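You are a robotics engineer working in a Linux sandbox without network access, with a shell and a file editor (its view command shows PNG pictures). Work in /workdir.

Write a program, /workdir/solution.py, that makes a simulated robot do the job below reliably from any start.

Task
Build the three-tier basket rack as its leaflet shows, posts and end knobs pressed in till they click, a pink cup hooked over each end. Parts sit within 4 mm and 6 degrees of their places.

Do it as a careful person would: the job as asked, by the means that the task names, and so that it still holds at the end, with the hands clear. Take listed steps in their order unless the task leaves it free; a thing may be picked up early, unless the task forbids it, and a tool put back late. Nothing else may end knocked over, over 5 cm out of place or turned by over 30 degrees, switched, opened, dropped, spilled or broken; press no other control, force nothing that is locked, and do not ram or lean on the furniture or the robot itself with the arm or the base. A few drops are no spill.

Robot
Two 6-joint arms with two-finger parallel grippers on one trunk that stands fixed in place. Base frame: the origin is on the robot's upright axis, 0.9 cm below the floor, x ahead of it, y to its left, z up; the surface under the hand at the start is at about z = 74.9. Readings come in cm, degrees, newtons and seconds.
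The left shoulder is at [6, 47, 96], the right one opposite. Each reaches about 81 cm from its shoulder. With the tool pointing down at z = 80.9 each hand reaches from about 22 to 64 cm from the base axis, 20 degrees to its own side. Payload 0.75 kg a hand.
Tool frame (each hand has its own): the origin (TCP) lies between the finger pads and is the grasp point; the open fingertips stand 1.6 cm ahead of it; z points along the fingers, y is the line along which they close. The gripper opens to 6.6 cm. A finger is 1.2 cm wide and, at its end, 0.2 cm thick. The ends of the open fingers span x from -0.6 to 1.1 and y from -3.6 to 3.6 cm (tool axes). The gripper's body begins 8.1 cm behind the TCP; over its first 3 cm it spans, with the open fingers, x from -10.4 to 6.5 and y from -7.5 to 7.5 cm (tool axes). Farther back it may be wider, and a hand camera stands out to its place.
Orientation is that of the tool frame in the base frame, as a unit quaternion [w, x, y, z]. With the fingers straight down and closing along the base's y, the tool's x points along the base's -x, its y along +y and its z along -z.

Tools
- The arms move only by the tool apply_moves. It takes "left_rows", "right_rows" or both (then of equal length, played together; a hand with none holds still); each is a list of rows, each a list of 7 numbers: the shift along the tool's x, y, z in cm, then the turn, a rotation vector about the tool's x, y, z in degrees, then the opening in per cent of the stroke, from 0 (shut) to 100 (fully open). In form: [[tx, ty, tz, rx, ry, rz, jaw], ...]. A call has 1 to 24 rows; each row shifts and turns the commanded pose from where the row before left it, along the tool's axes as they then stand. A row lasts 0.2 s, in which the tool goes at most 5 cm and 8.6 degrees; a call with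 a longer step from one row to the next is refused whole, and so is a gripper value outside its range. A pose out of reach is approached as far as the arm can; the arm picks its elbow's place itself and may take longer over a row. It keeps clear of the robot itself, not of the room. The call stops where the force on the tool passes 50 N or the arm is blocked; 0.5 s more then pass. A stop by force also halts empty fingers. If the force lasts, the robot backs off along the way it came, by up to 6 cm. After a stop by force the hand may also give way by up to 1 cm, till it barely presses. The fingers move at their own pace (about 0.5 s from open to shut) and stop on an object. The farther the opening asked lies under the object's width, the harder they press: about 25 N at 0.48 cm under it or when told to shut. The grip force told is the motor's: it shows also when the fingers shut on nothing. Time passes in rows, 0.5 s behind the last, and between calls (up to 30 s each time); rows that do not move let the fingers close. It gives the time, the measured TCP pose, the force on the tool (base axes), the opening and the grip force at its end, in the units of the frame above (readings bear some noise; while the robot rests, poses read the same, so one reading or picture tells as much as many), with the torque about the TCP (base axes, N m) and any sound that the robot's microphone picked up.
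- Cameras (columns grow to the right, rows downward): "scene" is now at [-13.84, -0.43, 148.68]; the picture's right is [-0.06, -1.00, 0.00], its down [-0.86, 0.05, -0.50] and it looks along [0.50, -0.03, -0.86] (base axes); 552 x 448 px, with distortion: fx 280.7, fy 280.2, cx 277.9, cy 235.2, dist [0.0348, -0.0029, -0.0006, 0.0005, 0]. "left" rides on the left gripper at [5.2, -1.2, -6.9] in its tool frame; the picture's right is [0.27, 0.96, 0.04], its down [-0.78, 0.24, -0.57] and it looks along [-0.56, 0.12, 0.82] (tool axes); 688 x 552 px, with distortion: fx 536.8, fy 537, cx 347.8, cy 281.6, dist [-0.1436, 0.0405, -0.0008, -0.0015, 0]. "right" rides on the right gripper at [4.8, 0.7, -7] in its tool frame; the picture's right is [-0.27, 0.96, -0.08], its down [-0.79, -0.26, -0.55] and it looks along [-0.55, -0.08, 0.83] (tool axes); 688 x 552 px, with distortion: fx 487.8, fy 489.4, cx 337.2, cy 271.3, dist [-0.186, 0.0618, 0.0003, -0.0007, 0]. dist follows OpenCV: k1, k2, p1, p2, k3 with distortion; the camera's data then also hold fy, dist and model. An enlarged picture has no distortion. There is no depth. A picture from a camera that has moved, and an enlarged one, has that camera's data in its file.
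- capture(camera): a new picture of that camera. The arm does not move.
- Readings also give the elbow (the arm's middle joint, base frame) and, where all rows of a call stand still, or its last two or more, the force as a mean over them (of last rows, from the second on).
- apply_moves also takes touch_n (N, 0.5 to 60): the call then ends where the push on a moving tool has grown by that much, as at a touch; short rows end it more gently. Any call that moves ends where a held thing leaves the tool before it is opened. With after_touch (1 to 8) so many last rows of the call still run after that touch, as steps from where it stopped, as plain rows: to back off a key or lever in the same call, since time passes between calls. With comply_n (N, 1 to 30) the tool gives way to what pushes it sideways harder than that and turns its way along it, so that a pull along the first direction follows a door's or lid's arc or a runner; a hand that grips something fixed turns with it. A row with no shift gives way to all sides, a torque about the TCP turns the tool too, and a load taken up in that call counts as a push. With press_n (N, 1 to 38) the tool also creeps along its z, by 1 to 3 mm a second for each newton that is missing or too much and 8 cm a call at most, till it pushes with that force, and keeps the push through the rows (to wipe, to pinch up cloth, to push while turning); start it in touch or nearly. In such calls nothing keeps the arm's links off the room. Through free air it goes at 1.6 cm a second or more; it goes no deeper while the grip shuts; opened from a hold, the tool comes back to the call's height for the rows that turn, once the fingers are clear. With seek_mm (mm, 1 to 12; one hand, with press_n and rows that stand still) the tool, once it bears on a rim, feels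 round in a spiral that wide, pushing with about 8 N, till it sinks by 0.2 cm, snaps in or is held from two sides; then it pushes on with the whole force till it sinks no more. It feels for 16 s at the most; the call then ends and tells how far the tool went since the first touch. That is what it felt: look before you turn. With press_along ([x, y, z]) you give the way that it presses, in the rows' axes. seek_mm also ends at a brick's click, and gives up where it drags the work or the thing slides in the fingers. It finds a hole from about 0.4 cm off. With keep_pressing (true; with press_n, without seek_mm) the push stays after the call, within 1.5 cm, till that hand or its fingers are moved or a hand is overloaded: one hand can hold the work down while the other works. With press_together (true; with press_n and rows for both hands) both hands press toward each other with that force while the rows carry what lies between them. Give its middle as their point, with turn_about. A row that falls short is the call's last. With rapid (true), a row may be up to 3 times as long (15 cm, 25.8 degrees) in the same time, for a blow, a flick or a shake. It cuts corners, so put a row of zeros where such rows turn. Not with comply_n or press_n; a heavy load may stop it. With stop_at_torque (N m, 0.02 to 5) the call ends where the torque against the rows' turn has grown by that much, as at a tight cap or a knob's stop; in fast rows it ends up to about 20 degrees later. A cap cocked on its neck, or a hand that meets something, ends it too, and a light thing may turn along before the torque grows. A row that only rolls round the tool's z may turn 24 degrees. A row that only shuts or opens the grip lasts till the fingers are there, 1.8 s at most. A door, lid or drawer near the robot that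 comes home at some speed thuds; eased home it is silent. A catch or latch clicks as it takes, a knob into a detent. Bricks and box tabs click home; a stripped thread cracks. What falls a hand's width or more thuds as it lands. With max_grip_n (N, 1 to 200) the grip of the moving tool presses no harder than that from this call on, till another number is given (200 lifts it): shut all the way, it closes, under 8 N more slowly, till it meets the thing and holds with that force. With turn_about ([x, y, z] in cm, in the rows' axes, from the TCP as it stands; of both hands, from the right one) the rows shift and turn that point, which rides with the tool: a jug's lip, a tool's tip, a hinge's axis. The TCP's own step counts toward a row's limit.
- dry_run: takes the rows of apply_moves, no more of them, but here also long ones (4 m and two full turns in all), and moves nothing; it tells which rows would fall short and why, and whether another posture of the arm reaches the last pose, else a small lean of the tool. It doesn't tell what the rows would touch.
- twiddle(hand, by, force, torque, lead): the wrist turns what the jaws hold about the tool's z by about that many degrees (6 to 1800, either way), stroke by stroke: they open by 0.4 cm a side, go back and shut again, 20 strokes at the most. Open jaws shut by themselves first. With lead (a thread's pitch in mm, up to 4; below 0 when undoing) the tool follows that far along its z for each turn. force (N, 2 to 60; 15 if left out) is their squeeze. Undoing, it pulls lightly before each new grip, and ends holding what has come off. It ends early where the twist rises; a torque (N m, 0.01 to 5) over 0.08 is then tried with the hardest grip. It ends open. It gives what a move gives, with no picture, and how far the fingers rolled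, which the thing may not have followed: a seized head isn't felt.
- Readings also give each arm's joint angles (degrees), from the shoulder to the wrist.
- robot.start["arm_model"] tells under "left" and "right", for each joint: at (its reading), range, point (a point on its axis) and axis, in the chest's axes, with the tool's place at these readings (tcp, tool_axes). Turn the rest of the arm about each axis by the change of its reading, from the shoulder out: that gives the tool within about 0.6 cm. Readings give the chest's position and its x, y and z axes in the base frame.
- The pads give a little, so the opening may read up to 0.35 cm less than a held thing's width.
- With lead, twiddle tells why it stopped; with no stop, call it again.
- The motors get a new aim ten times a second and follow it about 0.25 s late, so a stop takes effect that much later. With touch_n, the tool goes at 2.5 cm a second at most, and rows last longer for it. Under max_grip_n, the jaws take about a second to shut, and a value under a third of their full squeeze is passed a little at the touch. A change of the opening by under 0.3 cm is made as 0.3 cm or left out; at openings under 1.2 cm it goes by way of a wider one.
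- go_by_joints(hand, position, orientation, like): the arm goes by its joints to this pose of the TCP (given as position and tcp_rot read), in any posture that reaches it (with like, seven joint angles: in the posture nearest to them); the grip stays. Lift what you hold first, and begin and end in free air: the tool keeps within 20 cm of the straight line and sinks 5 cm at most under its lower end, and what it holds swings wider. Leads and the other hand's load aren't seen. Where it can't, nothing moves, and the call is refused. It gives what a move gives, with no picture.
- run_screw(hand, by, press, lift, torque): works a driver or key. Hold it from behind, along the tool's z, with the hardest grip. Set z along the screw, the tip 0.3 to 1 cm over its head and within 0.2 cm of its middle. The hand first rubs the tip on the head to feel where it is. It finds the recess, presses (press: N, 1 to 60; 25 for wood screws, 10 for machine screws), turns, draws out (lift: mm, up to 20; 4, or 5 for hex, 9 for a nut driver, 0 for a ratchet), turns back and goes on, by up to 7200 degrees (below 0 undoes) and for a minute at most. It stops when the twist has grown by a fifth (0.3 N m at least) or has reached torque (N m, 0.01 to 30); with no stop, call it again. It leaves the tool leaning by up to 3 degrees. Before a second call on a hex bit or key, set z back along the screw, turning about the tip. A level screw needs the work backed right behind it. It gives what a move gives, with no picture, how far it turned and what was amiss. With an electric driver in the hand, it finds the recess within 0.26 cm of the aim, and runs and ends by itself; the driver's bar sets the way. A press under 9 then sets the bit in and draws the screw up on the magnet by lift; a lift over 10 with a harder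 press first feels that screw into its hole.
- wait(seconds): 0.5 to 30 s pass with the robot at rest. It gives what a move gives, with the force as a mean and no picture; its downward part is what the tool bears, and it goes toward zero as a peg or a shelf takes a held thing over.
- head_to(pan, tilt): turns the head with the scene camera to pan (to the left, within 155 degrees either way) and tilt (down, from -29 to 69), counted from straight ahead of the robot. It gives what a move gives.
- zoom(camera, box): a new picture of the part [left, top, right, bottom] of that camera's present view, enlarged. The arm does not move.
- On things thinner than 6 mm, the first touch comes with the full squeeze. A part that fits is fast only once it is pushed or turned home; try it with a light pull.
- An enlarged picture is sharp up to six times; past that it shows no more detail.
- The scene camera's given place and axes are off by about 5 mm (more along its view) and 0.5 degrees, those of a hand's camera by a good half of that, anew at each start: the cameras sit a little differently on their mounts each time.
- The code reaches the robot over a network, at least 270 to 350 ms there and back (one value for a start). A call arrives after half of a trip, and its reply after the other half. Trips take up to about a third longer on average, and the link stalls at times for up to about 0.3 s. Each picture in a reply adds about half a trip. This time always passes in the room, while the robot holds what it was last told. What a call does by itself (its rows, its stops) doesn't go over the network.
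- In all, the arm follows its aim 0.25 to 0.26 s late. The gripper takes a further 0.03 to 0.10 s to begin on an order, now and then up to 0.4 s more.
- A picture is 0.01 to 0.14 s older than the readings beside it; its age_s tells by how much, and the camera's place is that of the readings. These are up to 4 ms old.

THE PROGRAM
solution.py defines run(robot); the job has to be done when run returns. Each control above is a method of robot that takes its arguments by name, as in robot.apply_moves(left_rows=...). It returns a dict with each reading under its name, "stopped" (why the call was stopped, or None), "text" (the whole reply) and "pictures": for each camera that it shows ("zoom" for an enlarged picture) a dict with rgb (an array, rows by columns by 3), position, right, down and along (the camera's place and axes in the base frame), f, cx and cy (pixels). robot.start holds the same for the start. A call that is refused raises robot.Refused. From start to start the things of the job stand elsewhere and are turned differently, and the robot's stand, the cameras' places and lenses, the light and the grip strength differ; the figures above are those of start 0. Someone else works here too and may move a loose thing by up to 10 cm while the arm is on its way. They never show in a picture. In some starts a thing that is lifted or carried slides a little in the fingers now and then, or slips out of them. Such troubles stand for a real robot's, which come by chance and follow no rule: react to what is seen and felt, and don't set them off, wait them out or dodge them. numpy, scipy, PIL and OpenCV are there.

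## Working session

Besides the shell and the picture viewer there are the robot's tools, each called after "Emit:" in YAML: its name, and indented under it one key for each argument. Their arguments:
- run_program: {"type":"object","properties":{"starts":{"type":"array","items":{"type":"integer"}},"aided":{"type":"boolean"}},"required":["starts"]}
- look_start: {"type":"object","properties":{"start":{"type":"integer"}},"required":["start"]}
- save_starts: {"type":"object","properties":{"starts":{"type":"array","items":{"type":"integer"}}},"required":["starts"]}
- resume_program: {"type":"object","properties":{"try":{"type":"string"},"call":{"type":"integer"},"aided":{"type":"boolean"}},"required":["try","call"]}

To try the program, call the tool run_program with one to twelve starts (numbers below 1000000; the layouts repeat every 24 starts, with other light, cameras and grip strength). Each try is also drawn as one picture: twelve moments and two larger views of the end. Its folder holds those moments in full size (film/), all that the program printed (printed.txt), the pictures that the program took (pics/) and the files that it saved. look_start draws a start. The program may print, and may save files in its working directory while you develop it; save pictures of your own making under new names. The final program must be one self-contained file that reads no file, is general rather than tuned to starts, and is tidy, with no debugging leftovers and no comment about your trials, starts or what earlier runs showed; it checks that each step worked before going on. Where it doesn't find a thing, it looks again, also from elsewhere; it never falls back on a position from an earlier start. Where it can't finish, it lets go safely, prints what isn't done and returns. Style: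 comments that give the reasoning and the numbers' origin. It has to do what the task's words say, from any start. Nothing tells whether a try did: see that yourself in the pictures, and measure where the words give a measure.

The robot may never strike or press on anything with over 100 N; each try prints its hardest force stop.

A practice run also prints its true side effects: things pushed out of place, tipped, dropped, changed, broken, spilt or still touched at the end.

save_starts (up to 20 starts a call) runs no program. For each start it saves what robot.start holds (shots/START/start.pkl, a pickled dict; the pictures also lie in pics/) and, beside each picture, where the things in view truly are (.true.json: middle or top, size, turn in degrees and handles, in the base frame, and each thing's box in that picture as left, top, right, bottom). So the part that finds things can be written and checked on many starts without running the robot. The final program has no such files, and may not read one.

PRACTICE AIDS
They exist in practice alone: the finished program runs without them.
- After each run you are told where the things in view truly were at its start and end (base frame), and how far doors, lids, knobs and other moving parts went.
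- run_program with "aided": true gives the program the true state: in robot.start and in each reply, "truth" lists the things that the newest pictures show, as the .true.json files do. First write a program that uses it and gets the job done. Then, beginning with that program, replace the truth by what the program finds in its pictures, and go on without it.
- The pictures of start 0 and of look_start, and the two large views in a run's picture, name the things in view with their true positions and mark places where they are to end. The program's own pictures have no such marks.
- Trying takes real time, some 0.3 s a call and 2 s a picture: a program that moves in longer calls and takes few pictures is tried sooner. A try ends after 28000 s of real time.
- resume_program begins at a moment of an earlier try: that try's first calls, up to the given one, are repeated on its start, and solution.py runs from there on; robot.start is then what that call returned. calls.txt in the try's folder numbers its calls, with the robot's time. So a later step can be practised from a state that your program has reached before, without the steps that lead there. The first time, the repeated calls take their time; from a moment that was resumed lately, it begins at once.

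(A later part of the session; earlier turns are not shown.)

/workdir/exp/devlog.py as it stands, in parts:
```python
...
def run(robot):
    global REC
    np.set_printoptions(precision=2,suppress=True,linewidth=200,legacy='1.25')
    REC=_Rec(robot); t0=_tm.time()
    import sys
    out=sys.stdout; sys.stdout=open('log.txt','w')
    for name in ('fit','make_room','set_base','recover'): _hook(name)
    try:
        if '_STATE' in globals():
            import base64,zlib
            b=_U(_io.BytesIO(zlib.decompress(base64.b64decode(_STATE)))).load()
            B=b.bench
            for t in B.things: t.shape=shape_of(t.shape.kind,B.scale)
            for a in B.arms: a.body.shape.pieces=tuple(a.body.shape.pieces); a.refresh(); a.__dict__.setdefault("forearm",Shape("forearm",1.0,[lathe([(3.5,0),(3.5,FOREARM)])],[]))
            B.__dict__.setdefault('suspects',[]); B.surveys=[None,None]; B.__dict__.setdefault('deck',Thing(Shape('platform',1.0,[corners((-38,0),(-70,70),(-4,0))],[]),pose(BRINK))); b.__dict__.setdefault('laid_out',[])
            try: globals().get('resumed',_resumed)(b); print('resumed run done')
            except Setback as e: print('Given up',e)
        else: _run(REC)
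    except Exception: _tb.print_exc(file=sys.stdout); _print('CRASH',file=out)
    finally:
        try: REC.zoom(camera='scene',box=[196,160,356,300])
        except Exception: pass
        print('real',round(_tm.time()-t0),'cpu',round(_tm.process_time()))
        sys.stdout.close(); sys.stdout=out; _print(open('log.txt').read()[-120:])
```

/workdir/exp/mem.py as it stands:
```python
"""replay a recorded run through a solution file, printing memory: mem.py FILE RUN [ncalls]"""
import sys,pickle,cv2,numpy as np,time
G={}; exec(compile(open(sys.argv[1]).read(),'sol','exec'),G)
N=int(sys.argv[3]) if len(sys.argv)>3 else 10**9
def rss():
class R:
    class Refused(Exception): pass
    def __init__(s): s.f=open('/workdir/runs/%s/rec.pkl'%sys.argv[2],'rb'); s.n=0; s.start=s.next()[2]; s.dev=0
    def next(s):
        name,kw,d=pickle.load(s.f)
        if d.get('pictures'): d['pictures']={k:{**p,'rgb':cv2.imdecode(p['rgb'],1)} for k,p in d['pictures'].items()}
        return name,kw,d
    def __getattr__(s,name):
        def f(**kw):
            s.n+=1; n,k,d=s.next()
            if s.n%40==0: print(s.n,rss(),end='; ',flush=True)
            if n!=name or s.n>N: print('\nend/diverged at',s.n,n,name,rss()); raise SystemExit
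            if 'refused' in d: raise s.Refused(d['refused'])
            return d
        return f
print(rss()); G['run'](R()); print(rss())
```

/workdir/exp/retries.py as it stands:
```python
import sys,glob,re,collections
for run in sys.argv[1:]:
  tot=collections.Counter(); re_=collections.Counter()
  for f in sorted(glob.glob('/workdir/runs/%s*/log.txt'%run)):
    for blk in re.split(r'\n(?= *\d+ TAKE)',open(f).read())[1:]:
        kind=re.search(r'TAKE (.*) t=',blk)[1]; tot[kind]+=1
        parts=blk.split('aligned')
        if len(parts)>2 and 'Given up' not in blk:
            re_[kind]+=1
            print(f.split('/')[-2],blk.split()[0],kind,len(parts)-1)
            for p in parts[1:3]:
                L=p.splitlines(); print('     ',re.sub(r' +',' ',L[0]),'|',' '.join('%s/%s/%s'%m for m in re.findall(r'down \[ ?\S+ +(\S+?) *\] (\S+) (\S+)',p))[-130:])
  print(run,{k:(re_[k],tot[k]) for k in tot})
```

```bash
cd /workdir && sed -i "s/print('real',round(_tm.time()-t0),'cpu',round(_tm.process_time()))/print('real',round(_tm.time()-t0),'cpu',round(_tm.process_time()),'MB',[int(l.split()[1])>>10 for l in open('\/proc\/self\/status') if l.startswith(('VmHWM','RssAnon'))])/" exp/devlog.py && ./mk && grep -n "'real'" solution.py | cut -c1-120
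```

```text
2801:        print('real',round(_tm.time()-t0),'cpu',round(_tm.process_time()),'MB',[int(l.split()[1])>>10 for l in open
```

Emit:
run_program:
  starts: [100,101,102,106,65,66,67,70,71,72,73,75]

```text
start 100: the program ran to its end; ended at 2076 s after 990 calls; force stops 0; side effects: none; picture: runs/031_start100/film.png
truly, at the start (base frame, cm): purple rack basket middle [59.7, -6.9, 77.3], turned -91.0 degrees; green rack basket middle [68.1, -43.2, 76.9], turned 96.0 degrees; blue rack basket middle [68.4, 18.7, 76.9], turned -89.0 degrees; yellow divider middle [55.1, -27.1, 77.4], turned -93.0 degrees; yellow divider middle [52.9, -26.8, 77.4], turned -92.0 degrees; yellow divider middle [49.1, -26.7, 77.4], turned -92.0 degrees; yellow divider middle [46.8, -25.6, 77.4], turned -93.0 degrees; pink hanging cup middle [45.1, -39.6, 77.7], turned 178.0 degrees; pink hanging cup middle [53.1, -40.6, 77.7], turned -3.0 degrees; long white post middle [49.2, 16.5, 80.1], turned 156.0 degrees; short grey post middle [48.7, 21.9, 79.0], turned -111.0 degrees; white end knob middle [47.8, 6.2, 76.0], turned 87.0 degrees; long white post middle [55.1, 11.6, 80.1], turned -171.0 degrees; short grey post middle [53.7, 27.8, 79.0], turned -98.0 degrees; white end knob middle [46.6, -9.2, 76.8], turned 170.0 degrees; long white post middle [49.7, 11.1, 80.1], turned 162.0 degrees
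truly, at the end (base frame, cm): purple rack basket middle [29.8, 1.4, 76.4], turned -90.0 degrees; green rack basket middle [29.7, 1.4, 88.3], turned 90.0 degrees; blue rack basket middle [29.7, 1.3, 97.5], turned -90.0 degrees; yellow divider middle [29.8, 4.9, 77.1], turned -180.0 degrees; yellow divider middle [29.7, -2.1, 88.6], turned -180.0 degrees; yellow divider middle [29.7, 4.8, 88.6], turned 0.0 degrees; yellow divider middle [29.8, -2.1, 77.1], turned -180.0 degrees; pink hanging cup middle [29.8, -11.4, 96.9], turned 90.0 degrees; pink hanging cup middle [29.7, 14.1, 96.9], turned -90.0 degrees; long white post middle [22.4, 11.8, 82.5], turned 138.0 degrees; white end knob middle [37.0, 11.8, 99.9], turned 58.0 degrees; white end knob middle [37.1, -9.1, 99.9], turned 92.0 degrees; short grey post middle [22.5, -9.1, 92.9], turned 161.0 degrees; white end knob middle [22.4, -9.1, 99.9], turned -130.0 degrees; long white post middle [22.5, -9.1, 82.5], turned -85.0 degrees; short grey post middle [22.4, 11.8, 92.9], turned 33.0 degrees
ted True [ 0.01  0.02  0.07  0.04 -0.06 -0.  ] [(1.0, 86)]
 989 The rack is built.
 990 real 4829 cpu 666 MB [300, 138]

start 101: the program ran to its end; ended at 2061 s after 1015 calls; force stops 0; side effects: none; picture: runs/031_start101/film.png
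truly, at the start (base frame, cm): purple rack basket middle [57.9, -3.4, 77.9], turned -95.0 degrees; green rack basket middle [65.3, 21.0, 77.5], turned -88.0 degrees; blue rack basket middle [73.6, -34.7, 77.5], turned 178.0 degrees; yellow divider middle [43.8, -23.9, 78.0], turned -88.0 degrees; yellow divider middle [47.4, -23.8, 78.0], turned 92.0 degrees; yellow divider middle [50.9, -23.7, 78.0], turned 92.0 degrees; yellow divider middle [54.5, -23.6, 78.0], turned -88.0 degrees; pink hanging cup middle [44.8, -38.6, 78.2], turned -165.0 degrees; pink hanging cup middle [54.8, -36.2, 78.2], turned 16.0 degrees; long white post middle [52.2, 17.8, 80.6], turned -166.0 degrees; short grey post middle [47.2, 35.1, 76.5], turned 94.0 degrees; white end knob middle [36.5, 15.0, 75.7], turned 66.0 degrees; long white post middle [47.1, 17.7, 80.6], turned -80.0 degrees; short grey post middle [47.2, 12.5, 79.5], turned 59.0 degrees; white end knob middle [44.9, -5.8, 77.4], turned 48.0 degrees; long white post middle [47.0, 22.8, 80.6], turned 92.0 degrees
truly, at the end (base frame, cm): purple rack basket middle [29.1, 2.2, 76.9], turned -88.0 degrees; green rack basket middle [29.1, 2.2, 88.2], turned -88.0 degrees; blue rack basket middle [29.1, 2.2, 96.9], turned -89.0 degrees; yellow divider middle [29.2, -1.1, 77.6], turned -178.0 degrees; yellow divider middle [29.0, 5.4, 88.5], turned -178.0 degrees; yellow divider middle [29.1, -1.1, 88.5], turned 2.0 degrees; yellow divider middle [29.0, 5.5, 77.6], turned -178.0 degrees; pink hanging cup middle [28.8, 14.3, 96.4], turned -89.0 degrees; pink hanging cup middle [29.3, -9.8, 96.4], turned 91.0 degrees; short grey post middle [21.9, 11.9, 92.6], turned -135.0 degrees; white end knob middle [35.7, 12.3,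 99.2], turned 102.0 degrees; long white post middle [21.9, 11.9, 82.8], turned -97.0 degrees; white end knob middle [22.4, -7.8, 99.2], turned 113.0 degrees; long white post middle [22.5, -7.9, 82.8], turned 41.0 degrees; short grey post middle [22.4, -7.9, 92.6], turned -15.0 degrees; white end knob middle [21.9, 12.0, 99.2], turned 31.0 degrees
ted True [ 0.01  0.01  0.04 -0.02  0.01  0.  ] [(1.0, 76)]
1014 The rack is built.
1015 real 4793 cpu 678 MB [294, 173]

start 102: the program ran to its end; ended at 2177 s after 1024 calls; force stops 0; side effects: none; picture: runs/031_start102/film.png
truly, at the start (base frame, cm): purple rack basket middle [53.6, 4.1, 77.3], turned -87.0 degrees; green rack basket middle [70.1, -21.2, 76.9], turned -115.0 degrees; blue rack basket middle [57.7, 31.4, 76.9], turned -82.0 degrees; yellow divider middle [41.6, -19.1, 77.4], turned -84.0 degrees; yellow divider middle [45.0, -18.8, 77.4], turned -85.0 degrees; yellow divider middle [49.9, -18.2, 77.4], turned 96.0 degrees; yellow divider middle [52.0, -18.1, 77.4], turned 96.0 degrees; pink hanging cup middle [45.1, -31.9, 77.7], turned -175.0 degrees; pink hanging cup middle [53.9, -31.9, 77.7], turned 173.0 degrees; long white post middle [42.5, 19.4, 79.9], turned 136.0 degrees; short grey post middle [46.8, 25.0, 78.9], turned 107.0 degrees; white end knob middle [31.7, 20.0, 75.2], turned 63.0 degrees; long white post middle [41.1, 29.3, 79.9], turned 78.0 degrees; short grey post middle [41.8, 24.3, 78.9], turned -154.0 degrees; white end knob middle [41.3, -1.7, 76.8], turned 109.0 degrees; long white post middle [40.4, 34.3, 79.9], turned 172.0 degrees
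truly, at the end (base frame, cm): purple rack basket middle [27.7, 0.8, 76.3], turned -88.0 degrees; green rack basket middle [27.6, 0.8, 87.4], turned -88.0 degrees; blue rack basket middle [27.6, 0.7, 95.9], turned -88.0 degrees; yellow divider middle [27.5, 4.0, 77.0], turned 2.0 degrees; yellow divider middle [27.5, 4.0, 87.7], turned 2.0 degrees; yellow divider middle [27.7, -2.4, 77.0], turned 2.0 degrees; yellow divider middle [27.8, -2.4, 87.7], turned 2.0 degrees; pink hanging cup middle [27.1, 12.6, 95.4], turned -88.0 degrees; pink hanging cup middle [28.2, -11.1, 95.4], turned 92.0 degrees; short grey post middle [20.5, 10.2, 91.7], turned 72.0 degrees; white end knob middle [34.0, 10.7, 98.2], turned -158.0 degrees; white end knob middle [34.8, -8.7, 98.2], turned -67.0 degrees; long white post middle [20.5, 10.2, 82.1], turned -171.0 degrees; white end knob middle [21.2, -9.2, 98.2], turned 65.0 degrees; long white post middle [21.3, -9.2, 82.1], turned -146.0 degrees; short grey post middle [21.2, -9.1, 91.7], turned -178.0 degrees
ted True [ 0.01  0.01  0.06  0.02 -0.03 -0.  ] [(1.0, 74)]
1023 The rack is built.
1024 real 5360 cpu 906 MB [299, 155]

start 106: the program ran to its end; ended at 2197 s after 1013 calls; force stops 0; side effects: none; picture: runs/031_start106/film.png
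truly, at the start (base frame, cm): purple rack basket middle [53.9, -0.3, 77.6], turned -86.0 degrees; green rack basket middle [70.4, -26.3, 77.2], turned 7.0 degrees; blue rack basket middle [59.7, 26.1, 77.2], turned 97.0 degrees; yellow divider middle [53.2, -20.3, 77.7], turned -87.0 degrees; yellow divider middle [49.5, -20.5, 77.7], turned -87.0 degrees; yellow divider middle [47.2, -20.8, 77.7], turned -92.0 degrees; yellow divider middle [42.1, -20.9, 77.7], turned 93.0 degrees; pink hanging cup middle [44.4, -34.5, 78.0], turned -176.0 degrees; pink hanging cup middle [52.1, -34.4, 78.0], turned 173.0 degrees; long white post middle [42.3, 14.8, 80.4], turned 0.0 degrees; short grey post middle [41.1, 37.6, 76.2], turned -146.0 degrees; white end knob middle [33.6, 8.0, 76.0], turned -179.0 degrees; long white post middle [46.6, 31.2, 80.4], turned -4.0 degrees; short grey post middle [41.9, 20.2, 79.2], turned -178.0 degrees; white end knob middle [41.6, -4.3, 77.1], turned -80.0 degrees; long white post middle [41.6, 25.5, 80.4], turned -81.0 degrees
truly, at the end (base frame, cm): purple rack basket middle [27.3, 0.2, 76.7], turned -87.0 degrees; green rack basket middle [27.2, 0.2, 88.4], turned 93.0 degrees; blue rack basket middle [27.2, 0.2, 97.4], turned 93.0 degrees; yellow divider middle [27.5, -3.1, 77.4], turned 3.0 degrees; yellow divider middle [27.1, 3.6, 88.7], turned -177.0 degrees; yellow divider middle [27.2, 3.6, 77.4], turned 2.0 degrees; yellow divider middle [27.5, -3.1, 88.7], turned 3.0 degrees; pink hanging cup middle [26.7, 12.8, 96.9], turned -87.0 degrees; pink hanging cup middle [27.9, -12.3, 96.9], turned 93.0 degrees; short grey post middle [19.6, 10.2, 92.9], turned -156.0 degrees; white end knob middle [33.9, 10.8, 99.8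], turned -130.0 degrees; short grey post middle [20.5, -10.4, 92.9], turned -169.0 degrees; white end knob middle [20.5, -10.4, 99.8], turned -21.0 degrees; long white post middle [19.6, 10.2, 82.7], turned 131.0 degrees; white end knob middle [34.9, -9.7, 99.8], turned 39.0 degrees; long white post middle [20.6, -10.4, 82.7], turned 138.0 degrees
ted True [ 0.    0.01  0.05 -0.03  0.05 -0.  ] [(1.0, 80)]
1012 The rack is built.
1013 real 5154 cpu 821 MB [319, 190]

start 65: the program ran to its end; ended at 1877 s after 936 calls; force stops 0; side effects: none; picture: runs/031_start65/film.png
truly, at the start (base frame, cm): purple rack basket middle [51.9, -3.1, 76.9], turned -90.0 degrees; green rack basket middle [69.0, -40.3, 76.5], turned -150.0 degrees; blue rack basket middle [60.4, 24.0, 76.5], turned 90.0 degrees; yellow divider middle [40.4, -24.3, 77.0], turned 93.0 degrees; yellow divider middle [43.8, -24.1, 77.0], turned 93.0 degrees; yellow divider middle [47.2, -23.9, 77.0], turned 93.0 degrees; yellow divider middle [50.6, -23.7, 77.0], turned 93.0 degrees; pink hanging cup middle [41.3, -36.1, 77.2], turned -178.0 degrees; pink hanging cup middle [48.5, -37.2, 77.2], turned 178.0 degrees; long white post middle [43.7, 13.6, 79.5], turned -141.0 degrees; short grey post middle [46.2, 24.3, 78.4], turned -13.0 degrees; white end knob middle [31.3, 13.1, 74.9], turned 77.0 degrees; long white post middle [42.6, 18.4, 79.5], turned -76.0 degrees; short grey post middle [41.4, 23.2, 78.4], turned -27.0 degrees; white end knob middle [40.1, -3.0, 76.4], turned 155.0 degrees; long white post middle [47.4, 19.5, 79.5], turned 113.0 degrees
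truly, at the end (base frame, cm): purple rack basket middle [27.2, 1.2, 76.0], turned -88.0 degrees; green rack basket middle [27.1, 1.2, 86.8], turned -88.0 degrees; blue rack basket middle [27.1, 1.2, 95.1], turned 92.0 degrees; yellow divider middle [27.3, -1.9, 76.6], turned 2.0 degrees; yellow divider middle [27.1, 4.3, 76.6], turned -178.0 degrees; yellow divider middle [27.1, 4.3, 87.0], turned -178.0 degrees; yellow divider middle [27.2, -1.9, 87.0], turned 2.0 degrees; pink hanging cup middle [26.8, 12.8, 94.6], turned -88.0 degrees; pink hanging cup middle [27.5, -10.3, 94.6], turned 92.0 degrees; long white post middle [20.8, -8.5, 81.6], turned 150.0 degrees; short grey post middle [20.3, 10.5, 90.9], turned -51.0 degrees; white end knob middle [33.5, 10.8, 97.3], turned -14.0 degrees; long white post middle [20.3, 10.4, 81.6], turned -48.0 degrees; short grey post middle [20.8, -8.4, 90.9], turned -49.0 degrees; white end knob middle [20.2, 10.5, 97.3], turned 78.0 degrees; white end knob middle [34.0, -8.1, 97.3], turned 44.0 degrees
ted True [ 0.    0.02  0.05  0.03 -0.01 -0.  ] [(1.0, 71)]
 935 The rack is built.
 936 real 4858 cpu 701 MB [298, 173]

start 66: the program ran to its end; ended at 2103 s after 1020 calls; force stops 0; side effects: none; picture: runs/031_start66/film.png
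truly, at the start (base frame, cm): purple rack basket middle [54.4, 2.1, 77.3], turned -74.0 degrees; green rack basket middle [60.9, 29.4, 76.9], turned 96.0 degrees; blue rack basket middle [66.1, -25.9, 76.9], turned 92.0 degrees; yellow divider middle [53.9, -19.1, 77.4], turned -69.0 degrees; yellow divider middle [51.9, -20.8, 77.4], turned -68.0 degrees; yellow divider middle [47.1, -21.6, 77.4], turned -69.0 degrees; yellow divider middle [43.7, -22.9, 77.4], turned 111.0 degrees; pink hanging cup middle [45.7, -35.3, 77.6], turned -8.0 degrees; pink hanging cup middle [53.7, -34.9, 77.6], turned -174.0 degrees; long white post middle [46.6, 18.0, 80.0], turned 166.0 degrees; short grey post middle [44.5, 33.6, 78.9], turned -17.0 degrees; white end knob middle [31.1, 9.4, 75.1], turned -85.0 degrees; long white post middle [40.7, 22.5, 80.0], turned 29.0 degrees; short grey post middle [39.3, 32.9, 78.9], turned 122.0 degrees; white end knob middle [42.4, -3.8, 76.8], turned 40.0 degrees; long white post middle [40.0, 27.7, 80.0], turned 59.0 degrees
truly, at the end (base frame, cm): purple rack basket middle [27.8, 0.7, 76.3], turned -87.0 degrees; green rack basket middle [27.8, 0.7, 87.8], turned 93.0 degrees; blue rack basket middle [27.8, 0.7, 96.7], turned 93.0 degrees; yellow divider middle [27.9, -2.6, 88.1], turned 3.0 degrees; yellow divider middle [27.9, -2.6, 77.0], turned -177.0 degrees; yellow divider middle [27.6, 4.0, 88.1], turned 3.0 degrees; yellow divider middle [27.6, 4.1, 77.0], turned -177.0 degrees; pink hanging cup middle [27.1, 13.1, 96.1], turned -87.0 degrees; pink hanging cup middle [28.5, -11.6, 96.1], turned 93.0 degrees; short grey post middle [20.2, 10.5, 92.3], turned -61.0 degrees; white end knob middle [34.3, 11.2, 99.0],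 turned 30.0 degrees; long white post middle [20.2, 10.5, 82.3], turned 69.0 degrees; white end knob middle [21.3, -9.7, 99.0], turned 117.0 degrees; white end knob middle [35.4, -9.0, 99.0], turned -109.0 degrees; long white post middle [21.2, -9.7, 82.3], turned -20.0 degrees; short grey post middle [21.2, -9.7, 92.3], turned 87.0 degrees
ted True [-0.   -0.01  0.04 -0.02 -0.04 -0.  ] [(1.0, 78)]
1019 The rack is built.
1020 real 4925 cpu 693 MB [294, 170]

start 67: the program ran to its end; ended at 2120 s after 1010 calls; force stops 0; side effects: none; picture: runs/031_start67/film.png
truly, at the start (base frame, cm): purple rack basket middle [55.0, -8.6, 77.3], turned -96.0 degrees; green rack basket middle [66.5, -39.2, 76.9], turned 4.0 degrees; blue rack basket middle [64.0, 17.2, 76.9], turned 82.0 degrees; yellow divider middle [44.8, -23.3, 77.4], turned -5.0 degrees; yellow divider middle [45.5, -25.9, 77.4], turned -4.0 degrees; yellow divider middle [45.4, -28.3, 77.4], turned -7.0 degrees; yellow divider middle [45.8, -30.9, 77.4], turned -1.0 degrees; pink hanging cup middle [33.7, -41.4, 77.4], turned 71.0 degrees; pink hanging cup middle [49.2, -42.3, 77.7], turned -155.0 degrees; long white post middle [45.9, 20.1, 80.1], turned -10.0 degrees; short grey post middle [50.7, 9.0, 79.0], turned 117.0 degrees; white end knob middle [22.5, 9.6, 75.1], turned -138.0 degrees; long white post middle [45.6, 14.7, 80.1], turned -54.0 degrees; short grey post middle [51.7, 25.1, 79.0], turned 23.0 degrees; white end knob middle [41.6, -10.7, 76.8], turned 45.0 degrees; long white post middle [51.0, 14.4, 80.1], turned 167.0 degrees
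truly, at the end (base frame, cm): purple rack basket middle [27.9, 1.4, 76.3], turned -93.0 degrees; green rack basket middle [27.9, 1.5, 88.2], turned 87.0 degrees; blue rack basket middle [27.8, 1.5, 97.3], turned 87.0 degrees; yellow divider middle [28.1, 4.9, 77.1], turned -3.0 degrees; yellow divider middle [27.7, -1.9, 88.5], turned -3.0 degrees; yellow divider middle [28.0, 4.8, 88.5], turned 177.0 degrees; yellow divider middle [27.7, -2.0, 77.1], turned -3.0 degrees; pink hanging cup middle [27.2, -11.2, 96.7], turned 87.0 degrees; pink hanging cup middle [28.4, 14.2, 96.7], turned -93.0 degrees; white end knob middle [21.1, 12.2, 99.7], turned -85.0 degrees; white end knob middle [20.1, -8.5, 99.7], turned 163.0 degrees; long white post middle [20.2, -8.6, 82.5], turned 74.0 degrees; short grey post middle [20.2, -8.6, 92.8], turned 66.0 degrees; white end knob middle [35.6, 11.5, 99.7], turned 41.0 degrees; long white post middle [21.1, 12.1, 82.5], turned 171.0 degrees; short grey post middle [21.1, 12.1, 92.8], turned -50.0 degrees
ted True [-0.   -0.    0.05  0.04 -0.02 -0.  ] [(1.0, 80)]
1009 The rack is built.
1010 real 5117 cpu 763 MB [295, 171]

start 70: the program ran to its end; ended at 2113 s after 997 calls; force stops 0; side effects: none; picture: runs/031_start70/film.png
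truly, at the start (base frame, cm): purple rack basket middle [57.1, -4.2, 77.5], turned -97.0 degrees; green rack basket middle [67.1, -35.1, 77.1], turned -87.0 degrees; blue rack basket middle [64.4, 22.9, 77.1], turned 85.0 degrees; yellow divider middle [52.0, -25.5, 77.6], turned -94.0 degrees; yellow divider middle [49.5, -24.1, 77.6], turned -93.0 degrees; yellow divider middle [44.3, -23.4, 77.6], turned -95.0 degrees; yellow divider middle [41.9, -23.7, 77.6], turned -93.0 degrees; pink hanging cup middle [44.9, -38.8, 77.9], turned 179.0 degrees; pink hanging cup middle [53.9, -37.3, 77.9], turned 176.0 degrees; long white post middle [44.1, 14.0, 80.3], turned -66.0 degrees; short grey post middle [49.5, 13.3, 79.2], turned 78.0 degrees; white end knob middle [30.4, 7.1, 75.3], turned 155.0 degrees; long white post middle [44.8, 19.4, 80.3], turned -50.0 degrees; short grey post middle [50.2, 18.7, 79.2], turned -17.0 degrees; white end knob middle [43.8, -6.2, 77.0], turned -91.0 degrees; long white post middle [45.5, 24.8, 80.3], turned -179.0 degrees
truly, at the end (base frame, cm): purple rack basket middle [28.8, 2.2, 76.6], turned -90.0 degrees; green rack basket middle [28.8, 2.2, 88.6], turned -90.0 degrees; blue rack basket middle [28.8, 2.1, 97.8], turned 90.0 degrees; yellow divider middle [28.8, -1.3, 77.3], turned -180.0 degrees; yellow divider middle [28.8, -1.3, 88.9], turned -180.0 degrees; yellow divider middle [28.7, 5.6, 77.3], turned -180.0 degrees; yellow divider middle [28.7, 5.7, 88.9], turned 0.0 degrees; pink hanging cup middle [28.8, 15.0, 97.3], turned -90.0 degrees; pink hanging cup middle [28.8, -10.7, 97.3], turned 90.0 degrees; white end knob middle [36.1, 12.7, 100.3], turned -20.0 degrees; long white post middle [21.4, 12.7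, 82.8], turned -7.0 degrees; short grey post middle [21.5, -8.4, 93.2], turned -30.0 degrees; white end knob middle [36.2, -8.4, 100.3], turned -14.0 degrees; white end knob middle [21.4, -8.4, 100.3], turned -40.0 degrees; long white post middle [21.5, -8.4, 82.8], turned 90.0 degrees; short grey post middle [21.4, 12.7, 93.2], turned 159.0 degrees
ted True [ 0.01  0.02  0.07  0.07 -0.02 -0.  ] [(1.0, 79)]
 996 The rack is built.
 997 real 5085 cpu 775 MB [306, 136]

start 71: the program ran to its end; ended at 1940 s after 932 calls; force stops 0; side effects: none; picture: runs/031_start71/film.png
truly, at the start (base frame, cm): purple rack basket middle [59.3, -4.8, 77.1], turned -79.0 degrees; green rack basket middle [74.1, -34.6, 76.8], turned 95.0 degrees; blue rack basket middle [65.9, 21.9, 76.8], turned -97.0 degrees; yellow divider middle [44.3, -24.4, 77.2], turned -91.0 degrees; yellow divider middle [47.7, -24.5, 77.2], turned 89.0 degrees; yellow divider middle [51.1, -24.5, 77.2], turned 89.0 degrees; yellow divider middle [54.5, -24.5, 77.2], turned -91.0 degrees; pink hanging cup middle [44.4, -37.7, 77.5], turned -167.0 degrees; pink hanging cup middle [57.4, -38.2, 77.5], turned 6.0 degrees; long white post middle [48.0, 15.1, 79.7], turned 17.0 degrees; short grey post middle [52.5, 25.1, 78.6], turned -45.0 degrees; white end knob middle [46.2, 8.5, 76.0], turned 116.0 degrees; long white post middle [47.8, 20.0, 79.7], turned -118.0 degrees; short grey post middle [52.7, 20.2, 78.6], turned -64.0 degrees; white end knob middle [45.7, -6.0, 76.7], turned -115.0 degrees; long white post middle [52.9, 15.3, 79.7], turned 56.0 degrees
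truly, at the end (base frame, cm): purple rack basket middle [28.6, 2.0, 76.2], turned -91.0 degrees; green rack basket middle [28.6, 2.0, 86.9], turned 89.0 degrees; blue rack basket middle [28.7, 2.0, 95.2], turned -91.0 degrees; yellow divider middle [28.6, -1.1, 76.8], turned 179.0 degrees; yellow divider middle [28.6, 5.2, 87.2], turned 179.0 degrees; yellow divider middle [28.6, -1.1, 87.2], turned -1.0 degrees; yellow divider middle [28.6, 5.1, 76.8], turned 179.0 degrees; pink hanging cup middle [28.6, -9.6, 94.7], turned 89.0 degrees; pink hanging cup middle [28.8, 13.5, 94.7], turned -91.0 degrees; long white post middle [22.1, 11.5, 81.7], turned 5.0 degrees; white end knob middle [22.2, 11.5, 97.4], turned -144.0 degrees; white end knob middle [21.9, -7.4, 97.4], turned 53.0 degrees; long white post middle [21.9, -7.4, 81.7], turned 14.0 degrees; short grey post middle [21.9, -7.3, 91.1], turned -72.0 degrees; white end knob middle [35.1, -7.5, 97.4], turned -19.0 degrees; short grey post middle [22.2, 11.5, 91.1], turned 7.0 degrees
ted True [-0.   -0.    0.04  0.01 -0.06 -0.  ] [(1.0, 72)]
 931 The rack is built.
 932 real 4575 cpu 671 MB [320, 115]

start 72: the program ran to its end; ended at 2126 s after 1043 calls; force stops 0; side effects: none; picture: runs/031_start72/film.png
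truly, at the start (base frame, cm): purple rack basket middle [53.5, -0.3, 78.2], turned -76.0 degrees; green rack basket middle [59.8, 29.5, 77.8], turned -92.0 degrees; blue rack basket middle [64.6, -26.1, 77.8], turned 93.0 degrees; yellow divider middle [42.4, -21.7, 78.2], turned 95.0 degrees; yellow divider middle [44.4, -21.8, 78.2], turned 95.0 degrees; yellow divider middle [47.9, -23.7, 78.2], turned 98.0 degrees; yellow divider middle [52.6, -20.8, 78.2], turned -85.0 degrees; pink hanging cup middle [41.7, -35.7, 78.5], turned -148.0 degrees; pink hanging cup middle [51.9, -36.6, 78.5], turned -165.0 degrees; long white post middle [42.3, 18.8, 80.7], turned 73.0 degrees; short grey post middle [41.3, 28.7, 79.7], turned 44.0 degrees; white end knob middle [28.0, 15.0, 76.1], turned -72.0 degrees; long white post middle [46.2, 29.2, 80.7], turned -49.0 degrees; short grey post middle [46.7, 24.2, 79.7], turned 114.0 degrees; white end knob middle [41.5, -3.9, 77.7], turned 73.0 degrees; long white post middle [47.2, 19.3, 80.7], turned 102.0 degrees
truly, at the end (base frame, cm): purple rack basket middle [27.6, 0.3, 77.2], turned -87.0 degrees; green rack basket middle [27.6, 0.3, 88.0], turned -87.0 degrees; blue rack basket middle [27.6, 0.3, 96.4], turned 93.0 degrees; yellow divider middle [27.7, -2.8, 88.3], turned 3.0 degrees; yellow divider middle [27.5, 3.5, 77.8], turned -177.0 degrees; yellow divider middle [27.8, -2.8, 77.8], turned 3.0 degrees; yellow divider middle [27.4, 3.4, 88.3], turned -177.0 degrees; pink hanging cup middle [26.9, 11.9, 95.9], turned -87.0 degrees; pink hanging cup middle [28.3, -11.3, 95.9], turned 93.0 degrees; long white post middle [20.5, 9.5, 82.8], turned 91.0 degrees; white end knob middle [33.8, 10.1, 98.6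], turned -137.0 degrees; white end knob middle [21.4, -9.5, 98.6], turned 114.0 degrees; short grey post middle [21.4, -9.5, 92.2], turned 49.0 degrees; white end knob middle [20.5, 9.5, 98.6], turned -104.0 degrees; long white post middle [21.5, -9.5, 82.8], turned -62.0 degrees; short grey post middle [20.5, 9.4, 92.2], turned -4.0 degrees
ted True [ 0.01  0.01  0.05  0.03 -0.02 -0.  ] [(1.0, 72)]
1042 The rack is built.
1043 real 5033 cpu 742 MB [299, 145]

start 73: the program ran to its end; ended at 2148 s after 999 calls; force stops 0; side effects: none; picture: runs/031_start73/film.png
truly, at the start (base frame, cm): purple rack basket middle [56.6, 0.9, 77.8], turned -83.0 degrees; green rack basket middle [60.5, 26.2, 77.4], turned 89.0 degrees; blue rack basket middle [74.9, -28.4, 77.4], turned -58.0 degrees; yellow divider middle [44.7, -20.1, 77.9], turned -83.0 degrees; yellow divider middle [46.9, -19.1, 77.9], turned 97.0 degrees; yellow divider middle [50.3, -19.7, 77.9], turned 103.0 degrees; yellow divider middle [55.2, -18.8, 77.9], turned 97.0 degrees; pink hanging cup middle [44.8, -35.4, 78.2], turned -13.0 degrees; pink hanging cup middle [58.2, -33.9, 78.2], turned -62.0 degrees; long white post middle [42.6, 16.1, 80.5], turned -63.0 degrees; short grey post middle [47.7, 16.3, 79.4], turned -166.0 degrees; white end knob middle [41.6, 11.2, 76.6], turned -99.0 degrees; long white post middle [46.9, 31.6, 80.5], turned -1.0 degrees; short grey post middle [47.4, 21.4, 79.4], turned -80.0 degrees; white end knob middle [44.2, 1.4, 77.3], turned -15.0 degrees; long white post middle [42.1, 26.3, 80.5], turned 166.0 degrees
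truly, at the end (base frame, cm): purple rack basket middle [28.6, 0.5, 76.9], turned -87.0 degrees; green rack basket middle [28.5, 0.5, 88.1], turned 93.0 degrees; blue rack basket middle [28.6, 0.4, 96.7], turned 93.0 degrees; yellow divider middle [28.7, -2.8, 88.4], turned -177.0 degrees; yellow divider middle [28.4, 3.7, 77.5], turned 3.0 degrees; yellow divider middle [28.8, -2.7, 77.5], turned 3.0 degrees; yellow divider middle [28.4, 3.7, 88.4], turned 3.0 degrees; pink hanging cup middle [29.2, -11.6, 96.2], turned 93.0 degrees; pink hanging cup middle [27.8, 12.4, 96.2], turned -87.0 degrees; long white post middle [21.1, 9.9, 82.7], turned -63.0 degrees; short grey post middle [22.3, -9.8, 92.4], turned -178.0 degrees; white end knob middle [34.9, 10.6, 99.0], turned 42.0 degrees; white end knob middle [21.1, 9.8, 99.0], turned 65.0 degrees; long white post middle [22.3, -9.7, 82.7], turned 112.0 degrees; short grey post middle [21.1, 9.9, 92.4], turned -75.0 degrees; white end knob middle [36.0, -9.0, 99.0], turned -168.0 degrees
ted True [ 0.    0.02  0.06  0.04 -0.05  0.  ] [(1.0, 74)]
 998 The rack is built.
 999 real 5088 cpu 715 MB [294, 171]

start 75: the program ran to its end; ended at 1995 s after 1004 calls; force stops 0; side effects: none; picture: runs/031_start75/film.png
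truly, at the start (base frame, cm): purple rack basket middle [55.7, -7.2, 76.4], turned -98.0 degrees; green rack basket middle [64.2, 17.5, 76.1], turned 79.0 degrees; blue rack basket middle [72.7, -37.9, 76.0], turned 43.0 degrees; yellow divider middle [42.9, -25.7, 76.5], turned 87.0 degrees; yellow divider middle [44.7, -26.2, 76.5], turned 90.0 degrees; yellow divider middle [49.6, -26.5, 76.5], turned 89.0 degrees; yellow divider middle [51.5, -26.2, 76.5], turned 90.0 degrees; pink hanging cup middle [42.5, -38.6, 76.8], turned -179.0 degrees; pink hanging cup middle [51.7, -38.3, 76.8], turned 178.0 degrees; long white post middle [49.9, 27.9, 79.0], turned 91.0 degrees; short grey post middle [45.0, 22.8, 78.0], turned -33.0 degrees; white end knob middle [30.8, 12.4, 74.4], turned 128.0 degrees; long white post middle [44.9, 27.8, 79.0], turned 92.0 degrees; short grey post middle [50.1, 18.0, 78.0], turned -89.0 degrees; white end knob middle [42.0, -7.2, 76.0], turned 88.0 degrees; long white post middle [50.0, 22.9, 79.0], turned -86.0 degrees
truly, at the end (base frame, cm): purple rack basket middle [28.4, 2.5, 75.5], turned -90.0 degrees; green rack basket middle [28.4, 2.5, 86.4], turned 90.0 degrees; blue rack basket middle [28.4, 2.4, 94.7], turned 90.0 degrees; yellow divider middle [28.4, 5.6, 76.2], turned 0.0 degrees; yellow divider middle [28.4, 5.6, 86.6], turned 180.0 degrees; yellow divider middle [28.4, -0.6, 76.2], turned 0.0 degrees; yellow divider middle [28.3, -0.7, 86.6], turned 0.0 degrees; pink hanging cup middle [28.5, 14.1, 94.2], turned -90.0 degrees; pink hanging cup middle [28.4, -9.2, 94.2], turned 90.0 degrees; short grey post middle [21.7, -7.0, 90.6], turned -75.0 degrees; white end knob middle [35.1, 11.9, 96.9], turned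 -153.0 degrees; long white post middle [21.8, 12.0, 81.1], turned 79.0 degrees; white end knob middle [21.7, -7.0, 96.9], turned -156.0 degrees; long white post middle [21.7, -7.0, 81.1], turned -155.0 degrees; short grey post middle [21.8, 12.0, 90.6], turned -154.0 degrees; white end knob middle [35.0, -7.1, 96.9], turned -5.0 degrees
ted True [-0.01 -0.01  0.05 -0.04  0.03 -0.  ] [(1.0, 72)]
1003 The rack is built.
1004 real 4874 cpu 700 MB [296, 171]
```

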